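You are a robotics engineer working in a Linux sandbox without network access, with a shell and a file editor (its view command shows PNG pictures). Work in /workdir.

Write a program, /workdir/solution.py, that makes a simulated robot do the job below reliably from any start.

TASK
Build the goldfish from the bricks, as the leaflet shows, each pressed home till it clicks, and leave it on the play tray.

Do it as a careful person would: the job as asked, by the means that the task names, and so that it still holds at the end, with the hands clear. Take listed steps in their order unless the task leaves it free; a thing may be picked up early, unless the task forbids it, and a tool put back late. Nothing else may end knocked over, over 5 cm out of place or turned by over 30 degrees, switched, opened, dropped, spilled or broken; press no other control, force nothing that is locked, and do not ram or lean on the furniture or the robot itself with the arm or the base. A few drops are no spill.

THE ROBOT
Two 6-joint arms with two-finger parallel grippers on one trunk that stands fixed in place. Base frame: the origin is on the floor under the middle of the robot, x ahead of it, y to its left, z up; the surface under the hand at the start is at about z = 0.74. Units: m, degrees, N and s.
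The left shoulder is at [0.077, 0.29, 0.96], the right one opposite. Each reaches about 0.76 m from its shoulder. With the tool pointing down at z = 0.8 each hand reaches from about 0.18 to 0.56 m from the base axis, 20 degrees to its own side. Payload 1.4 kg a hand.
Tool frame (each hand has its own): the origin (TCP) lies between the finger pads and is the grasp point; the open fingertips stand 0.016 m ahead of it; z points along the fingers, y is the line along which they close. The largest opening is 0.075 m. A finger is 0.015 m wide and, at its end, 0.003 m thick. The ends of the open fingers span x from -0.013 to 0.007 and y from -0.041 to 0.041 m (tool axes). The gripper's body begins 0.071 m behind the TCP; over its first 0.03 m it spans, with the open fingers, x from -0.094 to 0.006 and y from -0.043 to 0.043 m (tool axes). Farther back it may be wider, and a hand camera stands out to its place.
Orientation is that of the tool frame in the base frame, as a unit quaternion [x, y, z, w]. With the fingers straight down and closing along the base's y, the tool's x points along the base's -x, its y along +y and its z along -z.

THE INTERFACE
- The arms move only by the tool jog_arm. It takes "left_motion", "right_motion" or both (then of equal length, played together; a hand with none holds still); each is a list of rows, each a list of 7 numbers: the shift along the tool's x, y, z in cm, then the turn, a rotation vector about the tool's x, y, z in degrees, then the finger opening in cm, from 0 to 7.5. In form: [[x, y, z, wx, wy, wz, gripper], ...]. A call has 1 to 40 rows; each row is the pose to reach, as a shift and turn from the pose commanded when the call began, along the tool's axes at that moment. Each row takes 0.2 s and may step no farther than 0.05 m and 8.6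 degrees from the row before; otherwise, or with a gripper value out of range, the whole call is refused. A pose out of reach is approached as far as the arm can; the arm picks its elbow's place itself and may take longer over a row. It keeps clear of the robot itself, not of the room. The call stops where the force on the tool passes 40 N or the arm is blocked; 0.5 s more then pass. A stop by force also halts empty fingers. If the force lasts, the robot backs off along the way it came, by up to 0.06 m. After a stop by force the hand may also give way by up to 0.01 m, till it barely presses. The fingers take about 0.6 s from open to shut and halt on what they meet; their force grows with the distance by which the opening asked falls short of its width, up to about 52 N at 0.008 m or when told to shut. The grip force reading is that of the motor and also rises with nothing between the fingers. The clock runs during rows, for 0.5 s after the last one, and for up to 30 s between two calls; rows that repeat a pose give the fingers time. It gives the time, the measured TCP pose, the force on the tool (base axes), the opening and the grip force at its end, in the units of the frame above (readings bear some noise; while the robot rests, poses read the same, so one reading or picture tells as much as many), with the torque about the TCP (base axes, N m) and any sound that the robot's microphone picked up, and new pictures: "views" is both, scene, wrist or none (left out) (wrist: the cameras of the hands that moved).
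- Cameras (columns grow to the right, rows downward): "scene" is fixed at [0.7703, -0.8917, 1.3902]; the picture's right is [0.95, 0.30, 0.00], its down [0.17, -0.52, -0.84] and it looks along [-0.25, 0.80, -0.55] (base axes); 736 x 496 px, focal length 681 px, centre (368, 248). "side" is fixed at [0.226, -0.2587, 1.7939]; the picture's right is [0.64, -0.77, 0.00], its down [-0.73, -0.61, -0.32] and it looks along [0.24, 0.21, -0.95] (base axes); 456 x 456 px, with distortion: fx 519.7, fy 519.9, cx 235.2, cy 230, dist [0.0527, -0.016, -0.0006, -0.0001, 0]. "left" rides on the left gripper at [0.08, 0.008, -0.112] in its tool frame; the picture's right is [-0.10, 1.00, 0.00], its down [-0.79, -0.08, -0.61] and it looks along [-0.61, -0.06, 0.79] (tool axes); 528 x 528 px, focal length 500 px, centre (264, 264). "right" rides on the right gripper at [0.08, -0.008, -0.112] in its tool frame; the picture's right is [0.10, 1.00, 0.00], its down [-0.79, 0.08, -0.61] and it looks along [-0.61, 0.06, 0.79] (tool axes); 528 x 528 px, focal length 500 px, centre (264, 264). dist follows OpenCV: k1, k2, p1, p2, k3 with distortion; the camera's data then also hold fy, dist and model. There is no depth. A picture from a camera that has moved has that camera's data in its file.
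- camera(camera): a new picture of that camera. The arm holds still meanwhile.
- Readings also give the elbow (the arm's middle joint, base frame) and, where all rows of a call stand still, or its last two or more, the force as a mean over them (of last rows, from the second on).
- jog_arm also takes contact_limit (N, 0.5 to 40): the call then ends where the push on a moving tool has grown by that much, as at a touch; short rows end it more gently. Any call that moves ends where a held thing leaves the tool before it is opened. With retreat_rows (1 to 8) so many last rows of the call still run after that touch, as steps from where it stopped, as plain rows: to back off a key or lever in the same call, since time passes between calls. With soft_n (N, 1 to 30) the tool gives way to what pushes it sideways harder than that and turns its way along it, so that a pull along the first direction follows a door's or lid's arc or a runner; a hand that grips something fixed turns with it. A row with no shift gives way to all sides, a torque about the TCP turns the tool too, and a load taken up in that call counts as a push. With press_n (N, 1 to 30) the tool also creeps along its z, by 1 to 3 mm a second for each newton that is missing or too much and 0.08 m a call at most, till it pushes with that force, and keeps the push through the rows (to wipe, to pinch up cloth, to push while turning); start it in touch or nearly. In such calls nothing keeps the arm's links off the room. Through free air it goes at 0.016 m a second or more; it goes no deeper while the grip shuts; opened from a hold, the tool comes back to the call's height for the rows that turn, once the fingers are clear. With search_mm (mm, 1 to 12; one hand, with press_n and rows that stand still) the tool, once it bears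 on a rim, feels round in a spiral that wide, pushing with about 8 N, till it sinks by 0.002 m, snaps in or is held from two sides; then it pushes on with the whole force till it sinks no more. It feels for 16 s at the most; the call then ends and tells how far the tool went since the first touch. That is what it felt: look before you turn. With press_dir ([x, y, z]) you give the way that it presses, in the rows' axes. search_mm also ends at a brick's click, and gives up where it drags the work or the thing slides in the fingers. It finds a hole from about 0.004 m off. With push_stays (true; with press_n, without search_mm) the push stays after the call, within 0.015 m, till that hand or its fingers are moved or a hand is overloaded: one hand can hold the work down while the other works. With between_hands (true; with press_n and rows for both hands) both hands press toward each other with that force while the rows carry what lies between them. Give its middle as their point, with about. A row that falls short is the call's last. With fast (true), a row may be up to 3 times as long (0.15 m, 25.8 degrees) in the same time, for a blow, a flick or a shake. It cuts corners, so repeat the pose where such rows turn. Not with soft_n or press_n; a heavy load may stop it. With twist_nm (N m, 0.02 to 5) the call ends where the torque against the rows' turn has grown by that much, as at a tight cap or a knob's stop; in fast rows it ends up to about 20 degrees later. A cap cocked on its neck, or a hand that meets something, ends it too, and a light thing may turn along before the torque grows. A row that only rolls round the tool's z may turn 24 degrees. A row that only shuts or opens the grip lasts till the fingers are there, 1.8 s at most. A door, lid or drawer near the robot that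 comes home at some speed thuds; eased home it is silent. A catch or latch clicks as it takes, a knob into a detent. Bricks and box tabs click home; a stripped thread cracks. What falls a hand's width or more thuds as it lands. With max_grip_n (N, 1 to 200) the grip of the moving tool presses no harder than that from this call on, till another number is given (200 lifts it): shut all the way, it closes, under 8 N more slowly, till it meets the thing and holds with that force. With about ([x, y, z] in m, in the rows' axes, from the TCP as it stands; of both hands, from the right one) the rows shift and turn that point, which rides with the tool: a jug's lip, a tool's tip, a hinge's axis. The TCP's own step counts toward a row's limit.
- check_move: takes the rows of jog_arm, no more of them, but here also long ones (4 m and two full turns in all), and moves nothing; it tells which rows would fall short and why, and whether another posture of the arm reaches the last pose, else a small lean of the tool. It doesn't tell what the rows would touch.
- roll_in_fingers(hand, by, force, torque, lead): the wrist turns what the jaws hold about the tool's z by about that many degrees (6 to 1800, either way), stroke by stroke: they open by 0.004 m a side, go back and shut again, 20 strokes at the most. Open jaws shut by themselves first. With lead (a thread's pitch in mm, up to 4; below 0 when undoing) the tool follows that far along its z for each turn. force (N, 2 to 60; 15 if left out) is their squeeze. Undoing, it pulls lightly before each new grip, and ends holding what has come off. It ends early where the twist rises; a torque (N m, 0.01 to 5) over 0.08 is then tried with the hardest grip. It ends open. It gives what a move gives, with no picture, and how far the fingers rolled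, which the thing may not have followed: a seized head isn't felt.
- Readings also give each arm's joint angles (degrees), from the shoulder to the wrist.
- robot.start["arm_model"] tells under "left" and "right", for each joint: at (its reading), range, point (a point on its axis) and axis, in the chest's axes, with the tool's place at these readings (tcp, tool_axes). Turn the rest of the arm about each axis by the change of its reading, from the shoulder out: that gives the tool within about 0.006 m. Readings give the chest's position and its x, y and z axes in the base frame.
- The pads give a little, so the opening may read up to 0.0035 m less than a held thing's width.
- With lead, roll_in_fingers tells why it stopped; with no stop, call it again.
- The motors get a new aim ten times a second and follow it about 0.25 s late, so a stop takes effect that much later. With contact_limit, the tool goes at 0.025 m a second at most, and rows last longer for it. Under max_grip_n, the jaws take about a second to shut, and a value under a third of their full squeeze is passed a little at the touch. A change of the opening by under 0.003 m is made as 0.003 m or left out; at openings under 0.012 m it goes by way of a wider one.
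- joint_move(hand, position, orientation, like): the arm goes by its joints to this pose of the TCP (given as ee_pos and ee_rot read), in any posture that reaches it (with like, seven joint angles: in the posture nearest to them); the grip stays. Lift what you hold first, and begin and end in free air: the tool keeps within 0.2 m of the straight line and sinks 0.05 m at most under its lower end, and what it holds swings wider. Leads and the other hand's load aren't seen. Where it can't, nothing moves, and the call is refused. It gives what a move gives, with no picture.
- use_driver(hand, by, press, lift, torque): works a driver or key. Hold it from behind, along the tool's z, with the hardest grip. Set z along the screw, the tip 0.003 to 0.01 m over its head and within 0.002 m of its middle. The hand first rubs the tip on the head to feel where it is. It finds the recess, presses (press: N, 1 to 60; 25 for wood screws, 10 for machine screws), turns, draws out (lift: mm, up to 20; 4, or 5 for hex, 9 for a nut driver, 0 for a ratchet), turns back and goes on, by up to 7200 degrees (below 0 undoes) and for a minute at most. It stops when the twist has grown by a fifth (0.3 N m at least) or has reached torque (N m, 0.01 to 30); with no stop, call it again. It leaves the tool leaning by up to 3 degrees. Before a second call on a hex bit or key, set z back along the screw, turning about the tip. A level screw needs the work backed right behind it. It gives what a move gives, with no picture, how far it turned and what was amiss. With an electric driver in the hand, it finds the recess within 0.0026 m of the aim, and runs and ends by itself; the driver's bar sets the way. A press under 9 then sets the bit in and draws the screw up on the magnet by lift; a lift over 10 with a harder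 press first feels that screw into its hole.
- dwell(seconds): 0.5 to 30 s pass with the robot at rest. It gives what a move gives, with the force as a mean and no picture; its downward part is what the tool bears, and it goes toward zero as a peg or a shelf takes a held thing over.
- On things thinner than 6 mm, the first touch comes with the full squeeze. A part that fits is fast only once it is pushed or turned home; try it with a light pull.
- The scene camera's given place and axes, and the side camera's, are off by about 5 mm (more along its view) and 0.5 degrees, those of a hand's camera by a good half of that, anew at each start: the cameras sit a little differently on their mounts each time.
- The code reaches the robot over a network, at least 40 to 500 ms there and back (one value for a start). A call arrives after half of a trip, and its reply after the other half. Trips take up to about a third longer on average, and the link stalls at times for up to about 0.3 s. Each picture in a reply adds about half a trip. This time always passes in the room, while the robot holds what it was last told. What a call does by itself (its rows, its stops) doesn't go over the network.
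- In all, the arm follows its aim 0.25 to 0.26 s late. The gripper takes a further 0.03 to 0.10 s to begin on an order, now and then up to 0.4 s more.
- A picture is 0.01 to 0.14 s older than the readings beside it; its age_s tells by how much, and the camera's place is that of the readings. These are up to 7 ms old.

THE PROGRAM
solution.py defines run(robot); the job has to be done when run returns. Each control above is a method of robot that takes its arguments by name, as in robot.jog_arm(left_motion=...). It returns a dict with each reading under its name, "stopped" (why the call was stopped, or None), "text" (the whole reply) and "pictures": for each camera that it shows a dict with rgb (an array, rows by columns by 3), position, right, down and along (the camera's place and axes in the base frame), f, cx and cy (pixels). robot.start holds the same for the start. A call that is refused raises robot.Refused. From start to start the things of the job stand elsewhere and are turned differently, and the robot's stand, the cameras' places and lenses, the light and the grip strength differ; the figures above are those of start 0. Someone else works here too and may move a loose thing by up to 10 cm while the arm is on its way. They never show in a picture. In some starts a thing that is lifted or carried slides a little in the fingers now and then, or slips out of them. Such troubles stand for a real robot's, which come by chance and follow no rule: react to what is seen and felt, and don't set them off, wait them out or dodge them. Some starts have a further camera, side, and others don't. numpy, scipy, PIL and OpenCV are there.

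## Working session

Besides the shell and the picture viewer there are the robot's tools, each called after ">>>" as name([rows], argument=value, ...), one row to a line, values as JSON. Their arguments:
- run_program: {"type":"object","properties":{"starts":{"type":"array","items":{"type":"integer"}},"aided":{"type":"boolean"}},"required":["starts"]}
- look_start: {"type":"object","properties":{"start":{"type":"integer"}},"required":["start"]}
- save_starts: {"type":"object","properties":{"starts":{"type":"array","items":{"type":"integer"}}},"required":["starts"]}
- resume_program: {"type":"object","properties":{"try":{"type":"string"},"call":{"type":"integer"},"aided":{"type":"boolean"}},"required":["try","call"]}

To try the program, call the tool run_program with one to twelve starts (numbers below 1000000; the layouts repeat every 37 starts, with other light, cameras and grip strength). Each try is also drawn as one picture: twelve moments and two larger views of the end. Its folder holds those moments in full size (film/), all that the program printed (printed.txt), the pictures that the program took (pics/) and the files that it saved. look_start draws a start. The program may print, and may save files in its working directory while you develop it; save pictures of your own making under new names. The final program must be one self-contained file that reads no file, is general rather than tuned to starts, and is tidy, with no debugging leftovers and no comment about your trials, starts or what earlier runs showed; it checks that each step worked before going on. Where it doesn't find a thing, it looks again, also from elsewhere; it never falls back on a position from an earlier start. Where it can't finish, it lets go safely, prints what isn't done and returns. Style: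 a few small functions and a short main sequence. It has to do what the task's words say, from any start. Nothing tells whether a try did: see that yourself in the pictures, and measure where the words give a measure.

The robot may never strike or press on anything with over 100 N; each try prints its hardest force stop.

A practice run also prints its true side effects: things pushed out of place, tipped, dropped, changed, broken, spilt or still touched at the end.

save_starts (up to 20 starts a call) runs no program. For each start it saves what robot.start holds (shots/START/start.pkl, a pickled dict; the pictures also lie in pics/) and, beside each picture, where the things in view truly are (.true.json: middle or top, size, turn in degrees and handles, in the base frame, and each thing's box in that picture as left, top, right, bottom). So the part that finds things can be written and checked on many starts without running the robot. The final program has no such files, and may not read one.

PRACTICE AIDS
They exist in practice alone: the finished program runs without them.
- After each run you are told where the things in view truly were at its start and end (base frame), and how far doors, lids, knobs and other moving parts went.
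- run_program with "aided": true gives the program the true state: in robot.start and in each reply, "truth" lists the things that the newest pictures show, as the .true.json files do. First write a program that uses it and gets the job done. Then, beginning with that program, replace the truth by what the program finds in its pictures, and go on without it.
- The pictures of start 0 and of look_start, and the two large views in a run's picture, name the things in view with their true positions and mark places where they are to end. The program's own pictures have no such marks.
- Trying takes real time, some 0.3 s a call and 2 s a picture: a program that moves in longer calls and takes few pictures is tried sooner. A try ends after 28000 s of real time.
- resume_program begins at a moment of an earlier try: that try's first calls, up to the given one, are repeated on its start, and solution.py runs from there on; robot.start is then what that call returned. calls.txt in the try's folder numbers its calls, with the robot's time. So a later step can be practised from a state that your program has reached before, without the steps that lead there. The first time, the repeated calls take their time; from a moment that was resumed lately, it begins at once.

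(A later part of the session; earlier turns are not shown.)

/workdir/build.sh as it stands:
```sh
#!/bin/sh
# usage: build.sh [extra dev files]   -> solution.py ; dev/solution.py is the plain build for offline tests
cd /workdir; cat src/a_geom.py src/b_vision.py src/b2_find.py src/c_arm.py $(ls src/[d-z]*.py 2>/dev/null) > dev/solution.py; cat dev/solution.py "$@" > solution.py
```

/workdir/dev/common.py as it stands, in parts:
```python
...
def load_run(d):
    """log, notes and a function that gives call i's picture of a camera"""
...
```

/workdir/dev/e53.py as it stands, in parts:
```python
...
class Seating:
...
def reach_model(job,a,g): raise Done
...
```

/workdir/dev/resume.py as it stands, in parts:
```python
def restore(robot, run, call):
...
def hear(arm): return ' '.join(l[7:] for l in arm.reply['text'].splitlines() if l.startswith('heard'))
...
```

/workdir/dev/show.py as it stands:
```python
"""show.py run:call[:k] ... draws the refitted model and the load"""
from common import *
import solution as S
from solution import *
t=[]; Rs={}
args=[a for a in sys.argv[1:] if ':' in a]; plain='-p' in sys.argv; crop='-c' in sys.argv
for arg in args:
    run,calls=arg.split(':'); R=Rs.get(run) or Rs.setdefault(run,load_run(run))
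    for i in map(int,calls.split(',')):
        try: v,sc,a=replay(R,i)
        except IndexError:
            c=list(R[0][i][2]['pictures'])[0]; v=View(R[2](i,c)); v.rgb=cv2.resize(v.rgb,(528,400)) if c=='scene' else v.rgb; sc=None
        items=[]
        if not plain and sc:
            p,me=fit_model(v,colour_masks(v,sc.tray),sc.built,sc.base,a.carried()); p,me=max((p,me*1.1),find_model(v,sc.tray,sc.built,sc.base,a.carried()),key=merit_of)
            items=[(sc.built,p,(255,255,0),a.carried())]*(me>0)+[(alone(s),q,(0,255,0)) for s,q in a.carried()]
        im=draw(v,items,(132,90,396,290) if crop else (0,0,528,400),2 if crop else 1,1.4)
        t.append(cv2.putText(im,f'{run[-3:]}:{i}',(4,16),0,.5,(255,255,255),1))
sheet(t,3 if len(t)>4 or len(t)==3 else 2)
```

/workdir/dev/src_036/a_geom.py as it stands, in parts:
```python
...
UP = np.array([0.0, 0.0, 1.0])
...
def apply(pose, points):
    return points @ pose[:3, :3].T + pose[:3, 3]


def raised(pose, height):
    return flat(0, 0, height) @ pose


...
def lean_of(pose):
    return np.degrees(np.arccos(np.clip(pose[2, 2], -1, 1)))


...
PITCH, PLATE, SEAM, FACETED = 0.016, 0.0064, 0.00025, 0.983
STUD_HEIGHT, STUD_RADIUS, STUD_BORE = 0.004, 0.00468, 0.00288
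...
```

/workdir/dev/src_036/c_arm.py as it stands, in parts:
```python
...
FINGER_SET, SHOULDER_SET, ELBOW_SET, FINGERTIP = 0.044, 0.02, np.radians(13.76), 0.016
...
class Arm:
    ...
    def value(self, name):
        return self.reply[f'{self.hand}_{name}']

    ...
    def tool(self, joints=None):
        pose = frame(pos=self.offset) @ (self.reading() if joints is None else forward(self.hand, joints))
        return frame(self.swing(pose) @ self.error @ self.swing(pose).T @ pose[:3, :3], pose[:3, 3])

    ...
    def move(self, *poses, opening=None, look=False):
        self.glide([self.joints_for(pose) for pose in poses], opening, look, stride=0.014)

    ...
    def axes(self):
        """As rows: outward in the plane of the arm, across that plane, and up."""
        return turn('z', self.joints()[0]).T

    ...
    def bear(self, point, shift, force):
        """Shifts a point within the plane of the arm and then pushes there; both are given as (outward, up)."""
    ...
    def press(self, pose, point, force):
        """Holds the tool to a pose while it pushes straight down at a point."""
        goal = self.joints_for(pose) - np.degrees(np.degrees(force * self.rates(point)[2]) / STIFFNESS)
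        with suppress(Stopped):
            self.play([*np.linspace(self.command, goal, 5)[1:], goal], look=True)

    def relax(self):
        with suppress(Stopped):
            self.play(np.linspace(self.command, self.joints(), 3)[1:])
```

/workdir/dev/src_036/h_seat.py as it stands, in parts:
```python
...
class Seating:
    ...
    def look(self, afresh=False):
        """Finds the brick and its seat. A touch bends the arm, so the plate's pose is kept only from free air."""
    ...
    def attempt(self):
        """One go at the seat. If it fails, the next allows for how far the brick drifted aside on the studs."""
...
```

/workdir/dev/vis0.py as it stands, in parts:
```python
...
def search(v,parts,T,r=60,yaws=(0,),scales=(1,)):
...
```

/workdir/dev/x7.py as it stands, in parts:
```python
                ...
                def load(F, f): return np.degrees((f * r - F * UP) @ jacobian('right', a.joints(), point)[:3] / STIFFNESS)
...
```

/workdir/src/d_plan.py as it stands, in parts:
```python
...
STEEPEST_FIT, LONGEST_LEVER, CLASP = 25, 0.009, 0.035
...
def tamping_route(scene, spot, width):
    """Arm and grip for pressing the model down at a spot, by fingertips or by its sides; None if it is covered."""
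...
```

```bash
cd /workdir && cat runs/0[23]*/trace.txt | grep -o "heard: .*" | sort | uniq -c | sort -rn; cat > dev/e97.py <<'EOF'
"""pops by step and phase"""
import glob,re,sys,collections
n=0
for d in sorted(glob.glob('/workdir/runs/0[23]*/trace.txt')):
    L=open(d).read().splitlines()
    if not any('STEP 2 ' in l for l in L): continue
    n+=1; step=0; out=collections.OrderedDict()
    for k,l in enumerate(L):
        m=re.search(r'STEP (\d+)',l)
        if m: step=int(m[1])
        if 'heard' in l and 'thud' not in l:
            nxt=L[k+1].split(); ph=nxt[1] if nxt[0]==l.split()[0] else '~'+nxt[1]
            out.setdefault(step,[]).append(l.split()[0]+':'+''.join(w[0].upper() for w in l.split('heard:')[1].split())+'@'+ph)
        m=re.search(r'DONE (\d+) unclicked (-?\d+)',l)
        if m: out.setdefault(step,[]).append('u'+m[2])
    for s,o in out.items():
        if any('P' in x.split('@')[0] for x in o): print(d.split('/')[-2],s,' '.join(o)[:150])
print(n)
EOF
python dev/e97.py
```

```text
    809 heard: click
     57 heard: pop
     19 heard: click, pop
      7 heard: pop, click
      4 heard: click, click
      3 heard: thud
      2 heard: click, click, pop
      1 heard: thud, thud
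      1 heard: pop, pop
      1 heard: pop, click, click
      1 heard: click, pop, pop, pop
      1 heard: click, pop, pop
028_start558 17 401:P@~heard: 404:C@~tamped u1
028_start562 15 288:P@~felt 304:C@draw_in 324:P@~tamped u2
028_start563 3 69:P@draw_in 70:CC@press_h u0
028_start566 16 379:P@~heard: 382:C@~tamped u1
028_start567 5 142:P@draw_in 143:C@draw_in 145:C@press_h u0
028_start567 17 440:PC@draw_in 448:C@~tamped u0
028_start569 14 297:CP@press_h 306:C@~tamped u0
028_start569 15 336:P@draw_in 338:C@press_h 346:P@~tamped 352:C@~tamped 363:C@~tamped u0
028_start570 15 373:P@~felt 390:C@press_h 409:C@~tamped u0
028_start572 10 231:CP@press_h 242:C@~tamped u0
028_start572 15 444:P@~felt 460:P@draw_in 465:C@~checked 471:C@~heard: 473:P@~tamped 478:C@~tamped 489:C@~tamped u1
031_start587 15 297:P@draw_in 298:CCP@press_h 326:C@~tamped u0
031_start589 1 35:CP@press_h 36:CP@press_h 38:C@press_h u0
031_start589 3 75:PCC@press_h u0
031_start614 14 328:C@press_h 330:P@~checked 337:C@~tamped u0
031_start615 12 247:CP@~heard: 248:C@~checked u0
031_start615 15 317:C@press_h 319:P@~checked 327:C@~tamped u0
031_start615 17 363:P@press_h 365:P@press_h 367:C@press_h 379:C@~tamped u1
031_start616 15 344:C@press_h 346:PP@~checked 351:C@~tamped 362:C@~tamped u0
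031_start617 6 137:C@press_h 138:PC@~checked u0
031_start618 15 298:CP@load 301:P@~checked 306:C@~tamped 326:C@~tamped u0
031_start619 10 204:C@press_h 205:P@~checked 213:C@~tamped u0
031_start619 14 312:CP@press_h 315:P@~checked 319:C@~tamped 329:C@~tamped u0
031_start619 15 355:C@press_h 357:P@~checked 366:P@~tamped 382:CC@~tamped u0
031_start619 17 408:C@press_h 409:P@~checked 414:C@~tamped u0
031_start620 10 206:CP@press_h 215:C@press_h u0
031_start620 15 339:PC@draw_in 340:C@press_h 342:PC@~checked u0
031_start621 17 455:P@press_h 456:C@press_h 479:C@~tamped u0
031_start622 1 31:CP@press_h 33:C@press_h u0
036_start623 10 263:C@press_h 264:P@~checked 272:C@~tamped u0
036_start624 14 453:P@draw_in 456:C@draw_in 476:C@~tamped u0
036_start627 6 476:C@press_h 477:P@~heard: 478:C@~checked u0
036_start627 14 696:P@draw_in 764:CP@load 769:C@~straddled 775:P@~tamped 785:C@~heard: 787:C@~tamped u0
036_start627 16 834:P@see 852:C@draw_in 855:C@press_h u0
036_start627 17 888:P@press_h 891:CPP@press_h 910:CCP@~heard: 913:P@~tamped 919:CC@~straddled 922:C@~tamped u0
036_start629 1 32:CP@press_h 48:C@~tamped u0
036_start629 13 406:C@press_h 408:PC@~checked u0
036_start629 15 581:P@load 593:C@~tamped 600:C@~tamped u0
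037_start679 17 449:CP@press_h 463:C@~tamped u0
037_start686 15 322:CP@load 323:C@press_h u0
037_start690 12 291:C@press_h 292:P@~checked 298:C@~tamped u0
037_start695 14 316:P@draw_in 338:C@press_h 343:P@line_up 368:C@~tamped 377:C@~tamped u0
037_start697 6 147:C@press_h 148:P@~checked 156:C@~tamped u0
037_start697 12 278:CP@press_h 303:C@~tamped u0
037_start697 15 393:P@attempt 410:C@~find_model u1
037_start701 13 336:C@press_h 337:P@~heard: 338:C@~checked u0
037_start701 14 349:P@back_of 361:C@press_h 378:C@~tamped u0
037_start701 15 401:C@press_h 403:P@~checked 413:CPPP@~tamped u3
037_start701 17 497:P@press_h 508:C@~heard: 510:C@~tamped u1
037_start702 5 120:CP@press_h 121:C@press_h u0
037_start702 10 259:CP@press_h 260:C@press_h u0
037_start702 12 320:C@press_h 321:P@~checked 328:C@~tamped u0
037_start702 14 379:P@draw_in 380:C@press_h 396:P@~tamped 406:C@~tamped u5
037_start702 17 538:C@draw_in 550:C@draw_in 554:P@~checked 559:C@~tamped 598:C@~heard: 600:P@~heard: 601:C@~tamped u1
037_start723 15 368:C@load 370:P@~checked 385:C@~tamped u0
037_start739 6 146:CP@press_h 147:C@press_h u0
037_start739 13 364:C@press_h 365:P@~checked 372:C@~tamped u0
037_start739 14 392:C@~heard: 393:P@~checked 399:C@~tamped u0
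52
```

```bash
cd /workdir && cat dev/tr.sh; dev/tr.sh 028_start558 388 408 | cut -c1-150; dev/tr.sh 028_start566 364 386 | cut -c1-150;  dev/tr.sh 031_start615 358 383 | cut -c1-150; cat > dev/e98.py <<'EOF'
from common import *
import collections
c=collections.Counter()
for d in sorted(glob.glob('/workdir/runs/028*')+glob.glob('/workdir/runs/03[17]*')):
    log,notes,pic=load_run(d.split('/')[-1])
    for i,l in enumerate(log):
        r=l[2]
        if isinstance(r,dict) and re.search('click|pop',r.get('text','')) if (re:=__import__('re')) else 0:
            for t in r['text'].splitlines():
                if re.search('click|pop',t): c[l[0],re.sub('(click|pop)(, )?','',t)]+=1
print(c)
EOF
cd dev; timeout 500 python e98.py
```

```text
#!/bin/sh
awk -v a=$2 -v b=$3 '$1+0>=a && $1+0<=b' /workdir/runs/$1/trace.txt | sed 's/  */ /g; s/\[ /[/g' | cut -c1-150
388 come_ne [-4.59 0.79 12.7 12.57 0.28 0.58] d -0.38 m 0.46 0.54 F 1.0
388 attempt aim 0.0 0.0 away [-0.76 -0.64 -0. ] side -1 q [39. 30. 94. 45. 11. -36.]
389 line_up [-4.78 0.14 12.23 12.11 0.25 0.57] d -0.38 m 0.45 0.53 F -0.4
390 draw_in [-3.43 0.28 4.1 4.02 0.25 0.38] d -0.38 m 0.44 0.53 F 6.7
391 draw_in [-3.1 0.27 4.1 4.03 0.2 0.28] d -0.37 m 0.45 0.53 F 3.1
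392 draw_in [0.2 -0.15 2.56 2.47 0.29 0.49] d -0.36 m 0.44 0.54 F 2.0
393 press_h [0.11 -0.11 -0.02 -0.12 0.23 0.52] d -0.36 m 0.44 0.53 F 18.3
394 press_h [0.07 -0.12 -0.03 -0.14 0.23 0.59] d -0.36 m 0.44 0.54 F 20.7
397 checked 0.54 0.22 1
399 straddled [-0.45 -0.82 -5.53 -0.35 0.59 0.12]
401 heard: pop
404 heard: click
407 tamped [6.5 3. ] 101 tip unclicked 1
407 checked 0.53 0.12 1
364 draw_in [-4.84 -0.2 5.14 4.98 -0.41 0.88] d -0.1 m 0.49 0.58 F 3.7
365 draw_in [-1.29 -0.54 4.55 4.37 -0.38 0.87] d 0.49 m 0.48 0.6 F 5.1
366 back_of [-3.6 -0.73 10.38 10.11 -0.22 1.55] d 0.94 m 0.49 0.6 F -1.1
367 come_ne [-3.68 -1.42 7.58 7.39 -0.14 0.86] d 0.94 m 0.5 0.6 F -0.5
367 attempt aim 0.0 0.0 away [0. 0. 0.] side -1 q [-15. 55. 53. 75. -3. 94.]
368 line_up [-4.61 -0.12 6.37 6.23 -0.15 0.85] d 0.94 m 0.49 0.58 F -0.9
369 draw_in [-2.26 -0.08 4.3 4.09 -0.03 1.25] d 0.94 m 0.49 0.6 F 3.0
370 draw_in [-0.09 -0.05 2.93 2.75 -0. 1.18] d 1.05 m 0.48 0.59 F 0.4
371 press_h [-0.02 -0.3 -0.22 -0.27 0.01 0.18] d 1.05 m 0.49 0.59 F 23.3
372 press_h [0. -0.31 -0.25 -0.32 0.02 0.25] d 1.05 m 0.5 0.58 F 27.2
375 checked 0.62 0.05 1
377 straddled [-0.72 2. -3.79 -0.06 0.31 -0.09]
379 heard: pop
382 heard: click
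385 tamped [5.5 3. ] 101 tip unclicked 1
385 checked 0.58 0.18 1
358 draw_in [0.83 -0.22 4.08 4.04 -0.13 0.28] d -0.15 m 0.53 0.62 F 2.3
359 draw_in [0.79 -0.23 4.08 4.04 -0.16 0.32] d -0.15 m 0.52 0.62 F 4.6
360 draw_in [-0.46 0.06 3.29 3.14 0.63 0.78] d -0.15 m 0.52 0.62 F 1.6
361 press_h [-0.44 -0.01 0.25 0.19 0.54 0.32] d -0.15 m 0.52 0.6 F 18.8
362 press_h [-0.38 -0.11 0.28 0.21 0.54 0.41] d -0.15 m 0.53 0.6 F 21.3
363 heard: pop
363 press_h [-0.43 -0.19 0.4 0.3 0.56 0.5 ] d -0.15 m 0.53 0.61 F 26.8
364 press_h [-0.4 -0.2 0.37 0.28 0.53 0.49] d -0.15 m 0.52 0.6 F 27.9
365 heard: pop
365 press_h [-0.48 -0.16 0.32 0.21 0.5 0.58] d -0.15 m 0.53 0.6 F 28.3
366 press_h [-0.42 -0.24 0.3 0.17 0.57 0.67] d -0.15 m 0.53 0.6 F 31.9
367 heard: click
367 press_h [-0.46 -0.24 0.24 0.11 0.51 0.73] d -0.15 m 0.52 0.59 F 31.9
368 press_h [-0.45 -0.2 0.21 0.07 0.51 0.77] d -0.15 m 0.51 0.59 F 34.0
371 checked 0.61 0.18 2
374 straddled [-1.37 -1.06 -4.8 0.14 0.16 0.12]
379 heard: click
382 tamped [6.5 3. ] 101 tip unclicked 1
382 checked 0.61 0.35 1
Counter({('jog_arm', 'heard: '): 710})
```

```bash
cd /workdir && cat dev/resume.py dev/x0.py dev/x11.py; cat dev/tap.py; sed -n 370,378p runs/028_start566/calls.txt | cut -c1-200; grep -n "def replay" -A 22 dev/common.py
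```

```text
def restore(robot, run, call):
    log, notes = pickle.load(open(f'/workdir/runs/{run}/log.pkl', 'rb'))
    st = [n for n in notes if n[0] <= call and n[2]][-1][2]
    robot.start = {**robot.start, 'pictures': {c: robot.camera(camera=c)['pictures'][c] for c in ('left', 'right', 'scene')}}
    job = Job(robot)
    for a in job.arms:
        B = st['arms'][a.hand]; a.error, a.offset, a.mount, a.lags, a.clicks, a.opening, a.command = B['error'], B['offset'], B['mount'], B['lags'], B['clicks'], B['opening'], B['command']
        a.load = B['load'] and Brick(LEAFLET[B['load'][0]][0], *B['load'][1:])
    sc = job.scene = Scene(job.arms, st['tray'], st['base']); sc.merit = st['merit']
    sc.loose = [Brick(LEAFLET[k][0], p, s) for k, p, s in st['loose']]; sc.built = alone(BASE) + [(LEAFLET[k][0], p) for k, p in st['built']]
    job.arm, job.ready = job.arms[HANDS.index(st['hand'])], True
    return job
def tell(robot, ref=None):
    T = {t['name']: t for t in robot.camera(camera='scene')['truth'] if 'tray' not in t['name']}
    if ref: print('   ', [(n, (1000 * (np.array(t['centre']) - ref[n]['centre'])).round().astype(int).tolist(), t['tilt']) for n, t in T.items() if 'centre' in t and n in ref and norm(np.array(t['centre']) - ref[n]['centre']) > .0015])
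    return T
def hear(arm): return ' '.join(l[7:] for l in arm.reply['text'].splitlines() if l.startswith('heard'))
def push(arm, pose, point, F):
    goal = arm.joints_for(pose) + np.degrees(np.degrees((arm.axes() @ F) @ arm.rates(point)[:3]) / STIFFNESS)
    with suppress(Stopped): arm.play([*np.linspace(arm.command, goal, 5)[1:], goal])
def clasp(job, col, z):
    sc = job.scene; opts = []
    for yaw in (0, 180):
        for tilt in TILTS[1:6]:
            G = Grip(yaw, tilt, ((col - 5) * PITCH, 0, z), .0355, 0)
            opts += [(strain(a, sc.base @ G.pose) + G.cost + 2 * (a is not job.arm), a, G) for a in job.arms if sc.room_for(G, sc.base)]
    c, arm, G = min(opts, key=lambda o: o[0])
    reach_model(job, arm, G); arm.grip(0); return arm
RUN, CALL = '028_start572', 324
RUN, CALL = '037_start702', 721
def _run(robot):
    job = restore(robot, RUN, CALL); sc = job.scene; job.arm.adrift = True
    def n(): return sum(a.clicks for a in job.arms)
    n0 = n()
    def do(col, row, z, width, forces):
        spot = np.array([(col - 5) * PITCH, (row - 3) * PITCH, z]); route = tamping_route(sc, spot, width)
        print((col, row, round(z * 1000), width), end=' ')
        if not route: return print('no route')
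        arm, grip = route
        try: reach_model(job, arm, grip)
        except Trouble as e: return print(e)
        if width: arm.grip(0)
        else:
            out, _, up = arm.axes() @ (sc.base @ grip.pose - arm.tool())[:3, 3]
            arm.bear(apply(arm.tool(), FINGERTIP * UP), (out, up - 0.002), (0, -3))
        print('touch', hear(arm), end=' '); t = arm.tool()
        for f in forces: arm.press(t, apply(t, FINGERTIP * UP), f); print(f, hear(arm), end=' ')
        arm.relax(); print('relax', hear(arm), end=' ')
        if width: arm.grip(grip.wide); print('open', hear(arm), end=' ')
        arm.move(raised(arm.tool(), 0.035), look=True); print('net', n() - n0)
    for a in [(7.5, 3, 13 * PLATE, CLASP, (7, 14, 20)), (7.5, 3, 10 * PLATE, CLASP, (7, 14, 20)), (6.5, 3, 10 * PLATE, CLASP, (10, 20, 28)), (8.55, 3, 9 * PLATE + .005, 0, (6, 10)),
              (7.2, 3, 6 * PLATE, CLASP, (10, 20)), (5, 1.4, 9 * PLATE + .005, 0, (6, 12)), (5, 4.6, 9 * PLATE + .005, 0, (6, 12)), (5, 3, 10.3 * PLATE, CLASP, (10, 20, 28)), (2, 3, 6 * PLATE, CLASP, (10, 20, 28))]:
        do(*a)


import pickle, time, traceback
class Tap:
    """dev only: records every call"""
    def __init__(s, robot):
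        s._r, s.start, s.Refused, s.t0 = robot, robot.start, robot.Refused, time.time()
        s.log = [('start', {}, s.slim(robot.start), 0, 0)]; s.notes = []
    def slim(s, r):
        return {**r, 'pictures': {k: {a: b for a, b in p.items() if a != 'rgb'} for k, p in (r.get('pictures') or {}).items()}}
    def __getattr__(s, name):
        def call(**kw):
            t = time.time(); r = getattr(s._r, name)(**kw); s.log.append((name, kw, s.slim(r), t - s.t0, time.time() - t)); return r
        return call
    def note(s, *a): s.notes.append((len(s.log) - 1,) + a)
    def save(s):
        pickle.dump((s.log, s.notes), open('log.pkl', 'wb'))
        print('real time', round(time.time() - s.t0), 'in calls', round(sum(l[4] for l in s.log)), 'calls', len(s.log), 'pictures', sum(len(l[2]['pictures']) for l in s.log), 'clock', s.log[-1][2].get('clock'))
np.set_printoptions(precision=2, suppress=True, linewidth=170)
def mm(T): 
    e = untwist(T); return np.r_[e[:3] * 1000, np.degrees(e[3:])]
def extra(r): return [l for l in r['text'].split('\n') if not l.startswith(('left_', 'right_', 'chest', 'clock', 'left joints', 'right joints'))], r['stopped']
370 1034.1 s jog_arm
371 1036.4 s jog_arm
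372 1038.9 s jog_arm
373 1041.1 s jog_arm
374 1042.8 s jog_arm
375 1044.6 s jog_arm
376 1052.1 s jog_arm
377 1055.4 s jog_arm
378 1058.0 s jog_arm
25:def replay(d,i):
26-    """view, scene and load (shape, world pose) as they were when call i's picture was first looked at"""
27-    import solution as S
28-    log,notes,pic=load_run(d) if isinstance(d,str) else d
29-    st=[n for n in notes if n[0]==i and n[1]=='view'][0][2]; h=st['hand']; A=st['arms'][h]
30-    class R: start=log[i][2]
31-    arms=[S.Arm(R,x) for x in S.HANDS]
32-    for a in arms: B=st['arms'][a.hand]; a.error,a.mount,a.offset=B['error'],B['mount'],B.get('offset',a.offset)
33-    a=arms[S.HANDS.index(h)]; a.reply={**log[i][2],'pictures':{h:pic(i,h)}}
34-    sc=S.Scene(arms,st['tray'],st['base']); sc.loose=[S.Brick(S.LEAFLET[k][0],p,s) for k,p,s in st['loose']]; sc.merit=st.get('merit',.6)
35-    sc.built=S.alone(S.BASE)+(S.LEAFLET[:st['built']-1] if isinstance(st['built'],int) else [(S.LEAFLET[k][0],p) for k,p in st['built']])
36-    a.load=A['load'] and S.Brick(S.LEAFLET[A['load'][0]][0],*A['load'][1:])
37-    return a.view(),sc,a
38-def draw(v,items,box=None,k=2,gain=1):
39-    """items: (parts, pose, colour[, others])"""
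40-    import solution as S
41-    x0,y0,x1,y1=box or (0,0,528,400)
42-    im=cv2.resize(np.uint8(255*(v.rgb[y0:y1,x0:x1]/255)**(1/gain)),None,fx=k,fy=k,interpolation=cv2.INTER_CUBIC)
43-    for parts,pose,col,*o in items:
44-        e=S.visible_edges(v,parts,pose,*o)
45-        for p in ((v.show(S.apply(pose,e[:,:3]))-(x0,y0)+.5)*k-.5).round().astype(int):
46-            if 0<=p[0]<im.shape[1] and 0<=p[1]<im.shape[0]: im[p[1],p[0]]=col
47-    return im
```

```bash
cd /workdir && cat > dev/x12.py <<'EOF'
RUN, CALL = '028_start566', 372
def _run(robot):
    job = restore(robot, RUN, CALL); sc = job.scene; arm = job.arm
    s = Seating(sc, arm, job.steps[15]); s.depths = [0.00105]
    s.contact = [arm.load.pose @ inv(s.step.place)]
    def rep(tag):
        h = hear(arm); s.look(); print(f"{tag}:{s.up*1e3:.2f}/{lean_of(inv(s.seat) @ s.brick):.1f}/{arm.value('ft_force')[2]:.0f}N {h}", end=' | ')
    rep('start')
    for cycle, forces in enumerate([(4, 7, 10, 14, 18, 23, 28), (23, 27), (4, 7, 10, 14, 18, 23, 28)]):
        arm.relax(); print('relax', hear(arm), end=' '); rep('r')
        for f in (-2, -4, -6, -8, -10, -13, -16, -20, -24, -28):
            s.press(f); rep(f)
            if s.up > 0.0008: break
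        print(); arm.relax(); print('relax', hear(arm), end=' '); rep('r')
        if s.gap > STUD_HEIGHT - 0.0009:
            for k in range(6):
                s.clicks = n = arm.clicks
                ok = s.attempt(); print('attempt', ok, arm.clicks - n, end=' ')
                if ok: break
        else:
            for f in forces: s.press(f); rep(f)
        print()
EOF
./build.sh dev/tap.py dev/trace.py dev/resume.py dev/x0.py dev/x12.py
```

```text
(no output)
```

>>> resume_program(try="028_start566", call=372)

```text
start 566: the program ran to its end; ended at 1188 s after 61 calls; force stops 0; side effects: goldfish is still touched; picture: runs/039_start566/film.png
truly, at the start (base frame, m): play tray top [0.513, 0.205, 0.744], turned 92.0 degrees; blue base plate middle [0.58, 0.209, 0.749], turned -87.0 degrees; light blue two-by-three brick middle [0.428, 0.181, 0.756], turned 92.0 degrees; green round brick middle [0.606, 0.347, 0.756], turned 94.0 degrees; white two-by-four building plate middle [0.56, -0.056, 0.749], turned 95.0 degrees; green round plate middle [0.544, 0.348, 0.749], turned -86.0 degrees; orange two-by-four brick middle [0.5, -0.06, 0.756], turned -86.0 degrees; orange two-by-three brick middle [0.48, 0.413, 0.756], turned -85.0 degrees; yellow two-by-four building plate middle [0.542, 0.427, 0.749], turned -87.0 degrees; orange two-by-three building plate middle [0.431, 0.103, 0.749], turned 91.0 degrees; orange two-by-four building plate middle [0.437, -0.059, 0.749], turned 93.0 degrees; orange two-by-two brick middle [0.602, 0.413, 0.756], turned 90.0 degrees; orange two-by-two sloped brick middle [0.485, 0.347, 0.756], turned 91.0 degrees; red two-by-two sloped brick middle [0.555, 0.021, 0.756], turned -90.0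 degrees; white one-by-two brick middle [0.631, -0.073, 0.756], turned 89.0 degrees; black round brick middle [0.63, -0.016, 0.756], turned -86.0 degrees
truly, at the end (base frame, m): play tray top [0.513, 0.205, 0.744], turned 92.0 degrees; blue base plate middle [0.495, 0.237, 0.896], turned -91.0 degrees; light blue two-by-three brick middle [0.494, 0.229, 0.909], turned 89.0 degrees; green round brick middle [0.496, 0.285, 0.91], turned 88.0 degrees; white two-by-four building plate middle [0.493, 0.237, 0.921], turned 88.0 degrees; green round plate middle [0.495, 0.284, 0.922], turned 178.0 degrees; orange two-by-four brick middle [0.493, 0.268, 0.935], turned -91.0 degrees; orange two-by-three brick middle [0.492, 0.212, 0.934], turned 89.0 degrees; yellow two-by-four building plate middle [0.491, 0.236, 0.947], turned 179.0 degrees; orange two-by-three building plate middle [0.49, 0.196, 0.946], turned 89.0 degrees; orange two-by-four building plate middle [0.492, 0.284, 0.948], turned -91.0 degrees; orange two-by-two brick middle [0.49, 0.236, 0.96], turned 178.0 degrees; orange two-by-two sloped brick middle [0.491, 0.268, 0.96], turned 89.0 degrees; red two-by-two sloped brick middle [0.492, 0.3, 0.961], turned -91.0 degrees; white one-by-two brick middle [0.49, 0.212, 0.959], turned -2.0 degrees; black round brick middle [0.497, 0.196, 0.96], turned -82.0 degrees
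start:-0.24/0.3/27N  | relax  r:-0.34/0.2/2N  | -2:-0.36/0.2/-2N  | -4:-0.33/0.2/-2N  | -6:-0.31/0.2/-1N  | -8:-0.29/0.2/-3N  | -10:-0.32/0.2/-4N  | -13:-0.20/0.2/-3N  | -16:-0.23/0.1/-2N  | -20:-0.26/0.1/-5N  | -24:-0.26/0.4/-1N  | -28:0.14/0.2/-4N  | 
relax  r:0.14/0.2/2N  | 4:0.02/0.2/2N  | 7:-0.12/0.2/-1N  | 10:-0.46/0.2/0N  | 14:-0.34/0.2/0N  | 18:-0.34/0.1/-0N  | 23:-0.28/0.2/0N  | 28:-0.27/0.3/-1N  | 
relax  r:-0.25/0.2/-1N  | -2:-0.27/0.2/-2N  | -4:-0.23/0.2/-2N  | -6:-0.19/0.2/-3N  | -8:-0.17/0.2/-2N  | -10:-0.17/0.2/-2N  | -13:-0.24/0.2/-2N  | -16:-0.22/0.2/-2N  | -20:-0.22/0.2/-3N  | -24:-0.27/0.1/-1N  | -28:-0.38/0.1/-6N  | 
relax  r:-0.34/0.1/4N  | 23:-0.22/0.1/1N  | 27:-0.20/0.2/-1N  | 
relax  r:-0.20/0.2/-1N  | -2:-0.20/0.2/-1N  | -4:-0.19/0.2/-2N  | -6:-0.20/0.2/-3N  | -8:-0.19/0.2/-2N  | -10:-0.20/0.2/-1N  | -13:-0.17/0.1/-1N  | -16:-0.23/0.1/-2N  | -20:-0.25/0.1/-2N  | -24:-0.23/0.4/-2N  | -28:-0.10/0.1/-2N  | 
relax  r:-0.07/0.1/-0N  | 4:-0.10/0.2/-6N  | 7:-0.33/0.2/-3N  | 10:-0.41/0.1/1N  | 14:-0.29/0.3/1N  | 18:-0.27/0.1/0N  | 23:-0.21/0.1/0N  | 28:-0.21/0.2/-0N  | 
real time 357 in calls 323 calls 62 pictures 56 clock 1187.5
BUILT 15
```

```bash
cd /workdir && cat > dev/x12.py <<'EOF'
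RUN, CALL = '028_start566', 372
def _run(robot):
    job = restore(robot, RUN, CALL); sc = job.scene; arm = job.arm
    s = Seating(sc, arm, job.steps[15]); s.depths = [0.00105]
    s.contact = [arm.load.pose @ inv(s.step.place)]
    def rep(tag):
        h = hear(arm); s.look(); print(f"{tag}:{s.up*1e3:.2f}/{lean_of(inv(s.seat) @ s.brick):.1f}/{arm.value('ft_force')[2]:.0f}N {h}", end=' | '); return h
    rep('start')
    for sign in (1, -1, 1, -1):
        for y in (8, 16, 24, 32, 40, 50, 60):
            s.press(22, (0, sign * y / 1000, 0))
            if 'pop' in rep(f'y{sign*y}') or lean_of(inv(s.seat) @ s.brick) > 2.5: break
        print()
        for f in (4, 10, 16, 23, 28): s.press(f); rep(f)
        print()
EOF
./build.sh dev/tap.py dev/trace.py dev/resume.py dev/x0.py dev/x12.py
```

```text
(no output)
```

>>> resume_program(try="028_start566", call=372)

```text
start 566: the program ran to its end; ended at 1174 s after 51 calls; force stops 0; side effects: goldfish is still touched; picture: runs/040_start566/film.png
truly, at the start (base frame, m): play tray top [0.513, 0.205, 0.744], turned 92.0 degrees; blue base plate middle [0.58, 0.209, 0.749], turned -87.0 degrees; light blue two-by-three brick middle [0.428, 0.181, 0.756], turned 92.0 degrees; green round brick middle [0.606, 0.347, 0.756], turned 94.0 degrees; white two-by-four building plate middle [0.56, -0.056, 0.749], turned 95.0 degrees; green round plate middle [0.544, 0.348, 0.749], turned -86.0 degrees; orange two-by-four brick middle [0.5, -0.06, 0.756], turned -86.0 degrees; orange two-by-three brick middle [0.48, 0.413, 0.756], turned -85.0 degrees; yellow two-by-four building plate middle [0.542, 0.427, 0.749], turned -87.0 degrees; orange two-by-three building plate middle [0.431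, 0.103, 0.749], turned 91.0 degrees; orange two-by-four building plate middle [0.437, -0.059, 0.749], turned 93.0 degrees; orange two-by-two brick middle [0.602, 0.413, 0.756], turned 90.0 degrees; orange two-by-two sloped brick middle [0.485, 0.347, 0.756], turned 91.0 degrees; red two-by-two sloped brick middle [0.555, 0.021, 0.756], turned -90.0 degrees; white one-by-two brick middle [0.631, -0.073, 0.756], turned 89.0 degrees; black round brick middle [0.63, -0.016, 0.756], turned -86.0 degrees
truly, at the end (base frame, m): blue base plate middle [0.532, 0.204, 0.749], turned -107.0 degrees; light blue two-by-three brick middle [0.529, 0.197, 0.762], turned 73.0 degrees; orange two-by-three brick middle [0.524, 0.182, 0.788], turned 73.0 degrees; yellow two-by-four building plate middle [0.532, 0.204, 0.8], turned 162.0 degrees; orange two-by-three building plate middle [0.52, 0.166, 0.8], turned 73.0 degrees; orange two-by-two sloped brick middle [0.541, 0.235, 0.813], turned 73.0 degrees; red two-by-two sloped brick middle [0.551, 0.265, 0.813], turned -107.0 degrees; white one-by-two brick middle [0.524, 0.182, 0.813], turned -18.0 degrees; black round brick middle [0.527, 0.164, 0.813], turned -98.0 degrees; black round brick middle [0.512, 0.169, 0.813], turned 169.0 degrees; orange two-by-two sloped brick middle [0.493, 0.02, 0.756], turned -88.0 degrees; red two-by-three sloped brick middle [0.534, 0.212, 0.832], turned 72.0 degrees; play tray middle [0.514, 0.205, 0.746], turned 92.0 degrees; goldfish leaflet middle [0.853, 0.17, 0.873], turned -71.0 degrees
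start:-0.26/0.2/27N  | y8:-0.40/0.3/24N  | y16:-0.43/0.3/22N  | y24:-0.45/0.3/23N  | y32:-0.48/0.4/22N  | y40:-0.57/0.4/21N  | y50:-0.63/0.4/23N  | y60:-0.64/0.4/23N click, pop | 
4:-0.66/0.4/4N click | 10:-0.66/0.4/10N  | 16:-0.72/0.4/14N  | 23:-0.73/0.4/23N  | 28:-0.80/0.4/29N  | 
y-8:-0.92/0.5/24N  | y-16:-0.90/0.5/22N  | y-24:-0.89/0.5/23N  | y-32:-0.90/0.5/23N  | y-40:-0.93/0.5/25N  | y-50:-0.93/0.5/24N  | y-60:-0.96/0.4/23N  | 
4:-0.96/0.4/6N  | 10:-0.96/0.4/12N  | 16:-0.96/0.4/18N  | 23:-0.97/0.4/23N  | 28:-0.94/0.4/28N  | 
y8:-0.95/0.4/24N  | y16:-0.96/0.4/23N  | y24:-0.96/0.4/24N  | y32:-0.97/0.4/23N  | y40:-1.00/0.4/24N  | y50:-1.00/0.4/23N  | y60:-0.96/0.4/23N  | 
4:-0.96/0.4/4N  | 10:-0.94/0.4/9N  | 16:-0.97/0.4/17N  | 23:-1.01/0.4/23N  | 28:-1.02/0.4/27N  | 
y-8:-0.98/0.4/26N  | y-16:-1.02/0.4/24N  | y-24:-1.03/0.4/23N  | y-32:-1.02/0.4/23N  | y-40:-1.04/0.4/23N  | y-50:-1.02/0.5/24N  | y-60:-1.04/0.5/25N  | 
4:-1.08/0.3/6N  | 10:-1.05/0.4/9N  | 16:-1.02/0.4/15N  | 23:-1.04/0.4/23N  | 28:-1.03/0.4/26N  | 
real time 375 in calls 339 calls 52 pictures 52 clock 1173.5
BUILT 15
```

```bash
cd /workdir && f=$(ls shots/0/pics/*.true.json | head -1); head -c 900 $f; echo; cd dev; python - <<'EOF'
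from common import *
log,notes,pic=load_run('028_start566')
for i in range(371,386):
    r=log[i][2]; print(i,log[i][0],r['clock'],len(log[i][1].get('left_motion',[])),r['left_ft_force'],r['left_grip_width'],[l for l in r['text'].splitlines() if l.startswith('heard')])
EOF
python show.py 028_start566:377,378,379,382 -p
```

```text
{"time_s": 0.0, "things": [{"name": "play tray", "top": [0.532, -0.088, 0.744], "size": [0.634, 0.274], "yaw": -89.0}, {"name": "blue base plate", "centre": [0.465, -0.091, 0.749], "size": [0.16, 0.096, 0.011], "yaw": 92.0, "tilt": 0, "foot_top_z": [0.744, 0.755], "box": [0, 232, 89, 347]}, {"name": "light blue two-by-three brick", "centre": [0.617, -0.066, 0.756], "size": [0.048, 0.032, 0.023], "yaw": -89.0, "tilt": 0, "foot_top_z": [0.744, 0.767]}, {"name": "green round brick", "centre": [0.437, -0.229, 0.756], "size": [0.032, 0.032, 0.023], "yaw": -87.0, "tilt": 0, "foot_top_z": [0.744, 0.767]}, {"name": "white two-by-four building plate", "centre": [0.489, 0.173, 0.749], "size": [0.064, 0.032, 0.011], "yaw": -86.0, "tilt": 0, "foot_top_z": [0.744, 0.755], "box": [283, 249, 367, 299]}, {"name": "green round plate", "centre": [0.499, -0.231, 0.749], "size": [0.032, 0.032, 0.011], "yaw"
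371 jog_arm 1036.4 5 [0.8, -1.4, 23.3] 0.0304 []
372 jog_arm 1038.9 5 [-0.1, -1.0, 27.2] 0.0304 []
373 jog_arm 1041.1 4 [-4.6, 0.2, 2.1] 0.0304 []
374 jog_arm 1042.8 4 [-0.5, -0.2, 0.3] 0.0444 []
375 jog_arm 1044.6 5 [0.6, 0.3, -1.2] 0.0444 []
376 jog_arm 1052.1 30 [-3.6, -0.2, -0.7] 0.0053 []
377 jog_arm 1055.4 9 [4.2, -1.5, 0.6] 0.0053 []
378 jog_arm 1058.0 6 [-2.1, 0.2, 3.8] 0.0053 []
379 jog_arm 1060.1 5 [-1.3, 0.6, 6.5] 0.0053 ['heard: pop']
380 jog_arm 1062.2 5 [-2.2, 0.7, 12.2] 0.0053 []
381 jog_arm 1064.3 5 [-2.2, 0.7, 20.8] 0.0053 []
382 jog_arm 1066.4 5 [-0.5, -0.6, 27.5] 0.0053 ['heard: click']
383 jog_arm 1068.4 5 [-1.8, 0.4, 32.3] 0.0053 []
384 jog_arm 1070.3 4 [5.8, -1.2, 5.3] 0.0053 []
385 jog_arm 1072.3 6 [-3.1, 1.2, -1.1] 0.0053 []
```

View /workdir/dev/v.png

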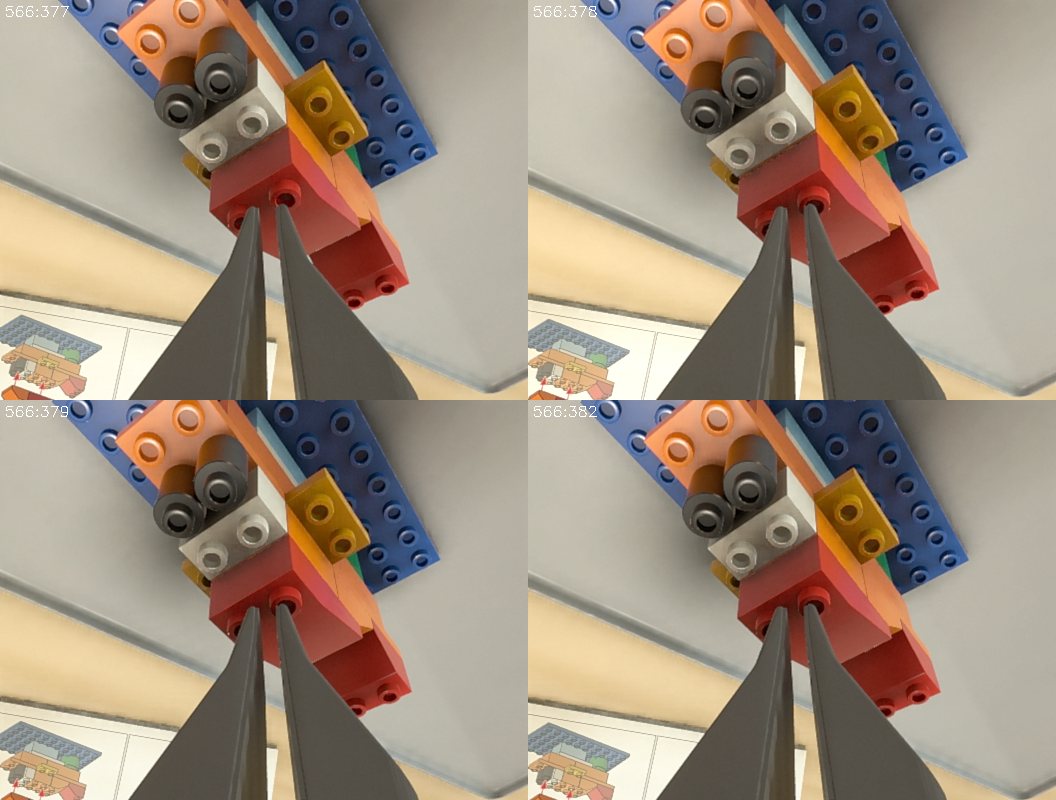

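```bash
cd /workdir && cat > dev/x12.py <<'EOF'
RUN, CALL = '028_start566', 385
def _run(robot):
    log = pickle.load(open(f'/workdir/runs/{RUN}/log.pkl', 'rb'))[0]
    for i in range(373, 386):
        kw = {k: v for k, v in log[i][1].items() if k != 'views'}
        r = robot.start = robot.jog_arm(**kw); print(i, [l[7:] for l in r['text'].splitlines() if l.startswith('heard')], end=' ')
    print()
    job = restore(robot, RUN, CALL); sc = job.scene; job.arm.adrift = True
    def n(): return sum(a.clicks for a in job.arms)
    n0 = n()
    def do(col, row, z, width, forces):
        spot = np.array([(col - 5) * PITCH, (row - 3) * PITCH, z]); route = tamping_route(sc, spot, width)
        print((col, row, round(z * 1000), width), end=' ')
        if not route: return print('no route')
        arm, grip = route
        try: reach_model(job, arm, grip)
        except Trouble as e: return print(e)
        if width: arm.grip(0)
        else:
            out, _, up = arm.axes() @ (sc.base @ grip.pose - arm.tool())[:3, 3]
            arm.bear(apply(arm.tool(), FINGERTIP * UP), (out, up - 0.002), (0, -3))
        print('touch', hear(arm), end=' '); t = arm.tool()
        for f in forces:
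            f, y = f if isinstance(f, tuple) else (f, 0)
            arm.press(t, apply(t, FINGERTIP * UP) + sc.base[:3, 1] * y / 1000, f); print((f, y), hear(arm), end=' ')
        arm.relax(); print('relax', hear(arm), end=' ')
        if width: arm.grip(grip.wide); print('open', hear(arm), end=' ')
        arm.move(raised(arm.tool(), 0.035), look=True); print('net', n() - n0)
    for a in [(6.5, 3, 12 * PLATE + .005, 0, (7, 14, 22)), (5.5, 3, 15 * PLATE + .005, 0, (7, 14)), (4.75, 3, 13 * PLATE, CLASP, (7, 14, 22, (22, 20), (22, -20), (22, 40), (22, -40), 4)),
              (3.8, 3, 12.5 * PLATE, CLASP, (7, 14, 22, 29)), (3.2, 3, 10 * PLATE, CLASP, (7, 14, 22, 29)), (5, 3, 10.3 * PLATE, CLASP, (10, 20, 28))]:
        do(*a)
EOF
./build.sh dev/tap.py dev/trace.py dev/resume.py dev/x0.py dev/x12.py
```

```text
(no output)
```

>>> resume_program(try="028_start566", call=372)

```text
start 566: the program ran to its end; ended at 1217 s after 77 calls; force stops 0; side effects: none; picture: runs/041_start566/film.png
truly, at the start (base frame, m): play tray top [0.513, 0.205, 0.744], turned 92.0 degrees; blue base plate middle [0.58, 0.209, 0.749], turned -87.0 degrees; light blue two-by-three brick middle [0.428, 0.181, 0.756], turned 92.0 degrees; green round brick middle [0.606, 0.347, 0.756], turned 94.0 degrees; white two-by-four building plate middle [0.56, -0.056, 0.749], turned 95.0 degrees; green round plate middle [0.544, 0.348, 0.749], turned -86.0 degrees; orange two-by-four brick middle [0.5, -0.06, 0.756], turned -86.0 degrees; orange two-by-three brick middle [0.48, 0.413, 0.756], turned -85.0 degrees; yellow two-by-four building plate middle [0.542, 0.427, 0.749], turned -87.0 degrees; orange two-by-three building plate middle [0.431, 0.103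, 0.749], turned 91.0 degrees; orange two-by-four building plate middle [0.437, -0.059, 0.749], turned 93.0 degrees; orange two-by-two brick middle [0.602, 0.413, 0.756], turned 90.0 degrees; orange two-by-two sloped brick middle [0.485, 0.347, 0.756], turned 91.0 degrees; red two-by-two sloped brick middle [0.555, 0.021, 0.756], turned -90.0 degrees; white one-by-two brick middle [0.631, -0.073, 0.756], turned 89.0 degrees; black round brick middle [0.63, -0.016, 0.756], turned -86.0 degrees
truly, at the end (base frame, m): blue base plate middle [0.53, 0.204, 0.749], turned -107.0 degrees; light blue two-by-three brick middle [0.527, 0.196, 0.762], turned 73.0 degrees; orange two-by-three brick middle [0.523, 0.181, 0.788], turned 73.0 degrees; yellow two-by-four building plate middle [0.53, 0.204, 0.8], turned 163.0 degrees; orange two-by-three building plate middle [0.518, 0.166, 0.801], turned 73.0 degrees; orange two-by-two brick middle [0.53, 0.204, 0.813], turned 163.0 degrees; orange two-by-two sloped brick middle [0.539, 0.235, 0.813], turned 73.0 degrees; red two-by-two sloped brick middle [0.549, 0.265, 0.813], turned -107.0 degrees; white one-by-two brick middle [0.523, 0.181, 0.813], turned -18.0 degrees; black round brick middle [0.526, 0.163, 0.813], turned -98.0 degrees; black round brick middle [0.51, 0.168, 0.813], turned 169.0 degrees; orange two-by-two sloped brick middle [0.493, 0.019, 0.756], turned -88.0 degrees; red two-by-three sloped brick middle [0.532, 0.212, 0.833], turned 73.0 degrees; play tray middle [0.513, 0.205, 0.746], turned 92.0 degrees; goldfish leaflet middle [0.853, 0.17, 0.873], turned -71.0 degrees
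373 [] 374 [] 375 [] 376 [] 377 [] 378 [] 379 ['pop'] 380 [] 381 ['click'] 382 [] 383 [] 384 [] 385 [] 
(6.5, 3, 82, 0) touch  (7, 0)  (14, 0)  (22, 0)  relax  net 0
(5.5, 3, 101, 0) touch  (7, 0)  (14, 0)  relax  net 0
(4.75, 3, 83, 0.035) touch  (7, 0) pop (14, 0)  (22, 0) click (22, 20)  (22, -20)  (22, 40)  (22, -40)  (4, 0)  relax  open  net 0
(3.8, 3, 80, 0.035) touch  (7, 0)  (14, 0)  (22, 0)  (29, 0)  relax  open  net 0
(3.2, 3, 64, 0.035) touch  (7, 0)  (14, 0)  (22, 0)  (29, 0)  relax  open  net 0
(5, 3, 66, 0.035) touch  (10, 0)  (20, 0)  (28, 0)  relax  open  net 0
real time 262 in calls 257 calls 78 pictures 50 clock 1216.5
BUILT 16
```

```bash
cd /workdir && dev/tr.sh 031_start589 34 40; dev/tr.sh 031_start622 30 34; dev/tr.sh 036_start629 31 49; dev/tr.sh 031_start620 205 216;  dev/tr.sh 037_start679 448 464
```

```text
34 draw_in [-0.62 -0.1 3.07 2.81 0.17 1.41] d -0.19 m 0.46 0.59 F 2.1
35 heard: click, pop
35 press_h [-0.52 -0.09 0.12 0.05 0.25 0.43] d -0.19 m 0.47 0.59 F 17.4
36 heard: click, pop
36 press_h [-0.49 -0.15 0.22 0.2 0.14 0.1 ] d -0.19 m 0.47 0.58 F 20.1
37 press_h [-0.45 -0.11 0.16 0.13 0.2 0.15] d -0.19 m 0.46 0.58 F 27.2
38 heard: click
38 press_h [-0.4 -0.1 0.11 0.07 0.2 0.21] d -0.19 m 0.46 0.58 F 28.7
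30 draw_in [-0.41 0.23 2.88 2.75 -0.16 0.86] d -0.79 m 0.51 0.61 F 3.0
31 heard: click, pop
31 press_h [-0.35 0.16 0.2 0.14 -0.02 0.32] d -0.79 m 0.51 0.61 F 19.9
32 press_h [-0.29 0.09 0.25 0.21 0.11 0.19] d -0.79 m 0.51 0.61 F 22.1
33 heard: click
33 press_h [-0.25 0.12 0.15 0.11 0.07 0.18] d -0.79 m 0.52 0.61 F 26.6
31 draw_in [-0.69 0.04 3.11 2.9 0.26 1.19] d -0.68 m 0.47 0.58 F 3.3
32 heard: click, pop
32 press_h [-0.56 0.03 0.26 0.17 0.33 0.51] d -0.68 m 0.46 0.59 F 18.4
33 press_h [-0.5 0.09 0.27 0.21 0.31 0.33] d -0.68 m 0.46 0.59 F 21.1
34 press_h [-0.41 0.16 0.27 0.24 0.06 0.22] d -0.68 m 0.46 0.58 F 28.8
35 press_h [-0.35 0.23 0.2 0.15 0.09 0.28] d -0.68 m 0.46 0.58 F 28.0
36 press_h [-0.31 0.28 0.2 0.15 0.1 0.31] d -0.68 m 0.47 0.58 F 28.7
37 press_h [-0.22 0.3 0.2 0.17 0.28 0.17] d -0.68 m 0.46 0.59 F 28.3
38 press_h [-0.2 0.36 0.18 0.13 0.21 0.23] d -0.68 m 0.45 0.58 F 31.1
39 press_h [-0.18 0.37 0.17 0.1 0.36 0.37] d -0.68 m 0.46 0.58 F 32.4
40 press_h [-0.17 0.39 0.17 0.1 0.32 0.36] d -0.68 m 0.46 0.58 F 33.1
41 press_h [-0.17 0.37 0.15 0.09 0.44 0.3 ] d -0.68 m 0.45 0.58 F 32.4
44 checked 0.52 0.12 1
47 straddled [0.12 0.3 -3.37 -2.09 0.06 0.44]
48 heard: click
205 draw_in [-0.34 0.25 3.1 2.87 -0.21 1.33] d -0.76 m 0.61 0.67 F 1.4
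206 heard: click, pop
206 press_h [-0.28 0.19 0.33 0.24 -0.17 0.58] d -0.76 m 0.61 0.68 F 18.8
207 press_h [-0.29 0.17 0.38 0.3 -0.16 0.45] d -0.76 m 0.61 0.67 F 22.2
208 press_h [-0.25 0.15 0.37 0.3 -0.17 0.37] d -0.76 m 0.61 0.67 F 28.0
209 press_h [-0.24 0.15 0.32 0.25 -0.16 0.38] d -0.76 m 0.6 0.67 F 28.0
210 press_h [-0.22 0.14 0.31 0.24 -0.19 0.39] d -0.76 m 0.61 0.67 F 28.1
211 press_h [-0.21 0.14 0.3 0.23 -0.17 0.34] d -0.76 m 0.61 0.67 F 27.9
212 press_h [-0.2 0.12 0.27 0.21 -0.18 0.33] d -0.76 m 0.6 0.67 F 31.6
213 press_h [-0.16 0.11 0.24 0.18 -0.14 0.33] d -0.76 m 0.6 0.67 F 32.4
214 press_h [-0.15 0.12 0.2 0.14 -0.16 0.38] d -0.76 m 0.6 0.67 F 31.5
215 heard: click
215 press_h [-0.11 0.08 0.15 0.1 -0.16 0.3 ] d -0.76 m 0.61 0.68 F 32.4
448 press_h [-0.14 0.21 0.15 0.13 -0.21 0.08] d 0.02 m 0.51 0.6 F 22.1
449 heard: click, pop
449 press_h [-0.33 0.46 0.07 -0.06 -0.19 0.71] d 0.02 m 0.53 0.59 F 27.5
450 press_h [-0.3 0.38 -0.01 -0.14 -0.14 0.7 ] d 0.02 m 0.54 0.59 F 29.6
451 press_h [-0.27 0.39 -0.15 -0.26 -0.05 0.5 ] d 0.02 m 0.54 0.59 F 29.0
452 press_h [-0.26 0.37 -0.14 -0.24 -0.01 0.48] d 0.02 m 0.54 0.59 F 34.1
453 press_h [-0.25 0.28 -0.15 -0.24 0.03 0.48] d 0.02 m 0.54 0.59 F 32.9
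454 press_h [-0.24 0.33 -0.19 -0.29 -0.03 0.45] d 0.02 m 0.54 0.59 F 33.9
457 checked 0.62 0.23 1
460 straddled [-1.08 -0.77 -4.82 -0.38 1.06 0.01]
463 heard: click
```

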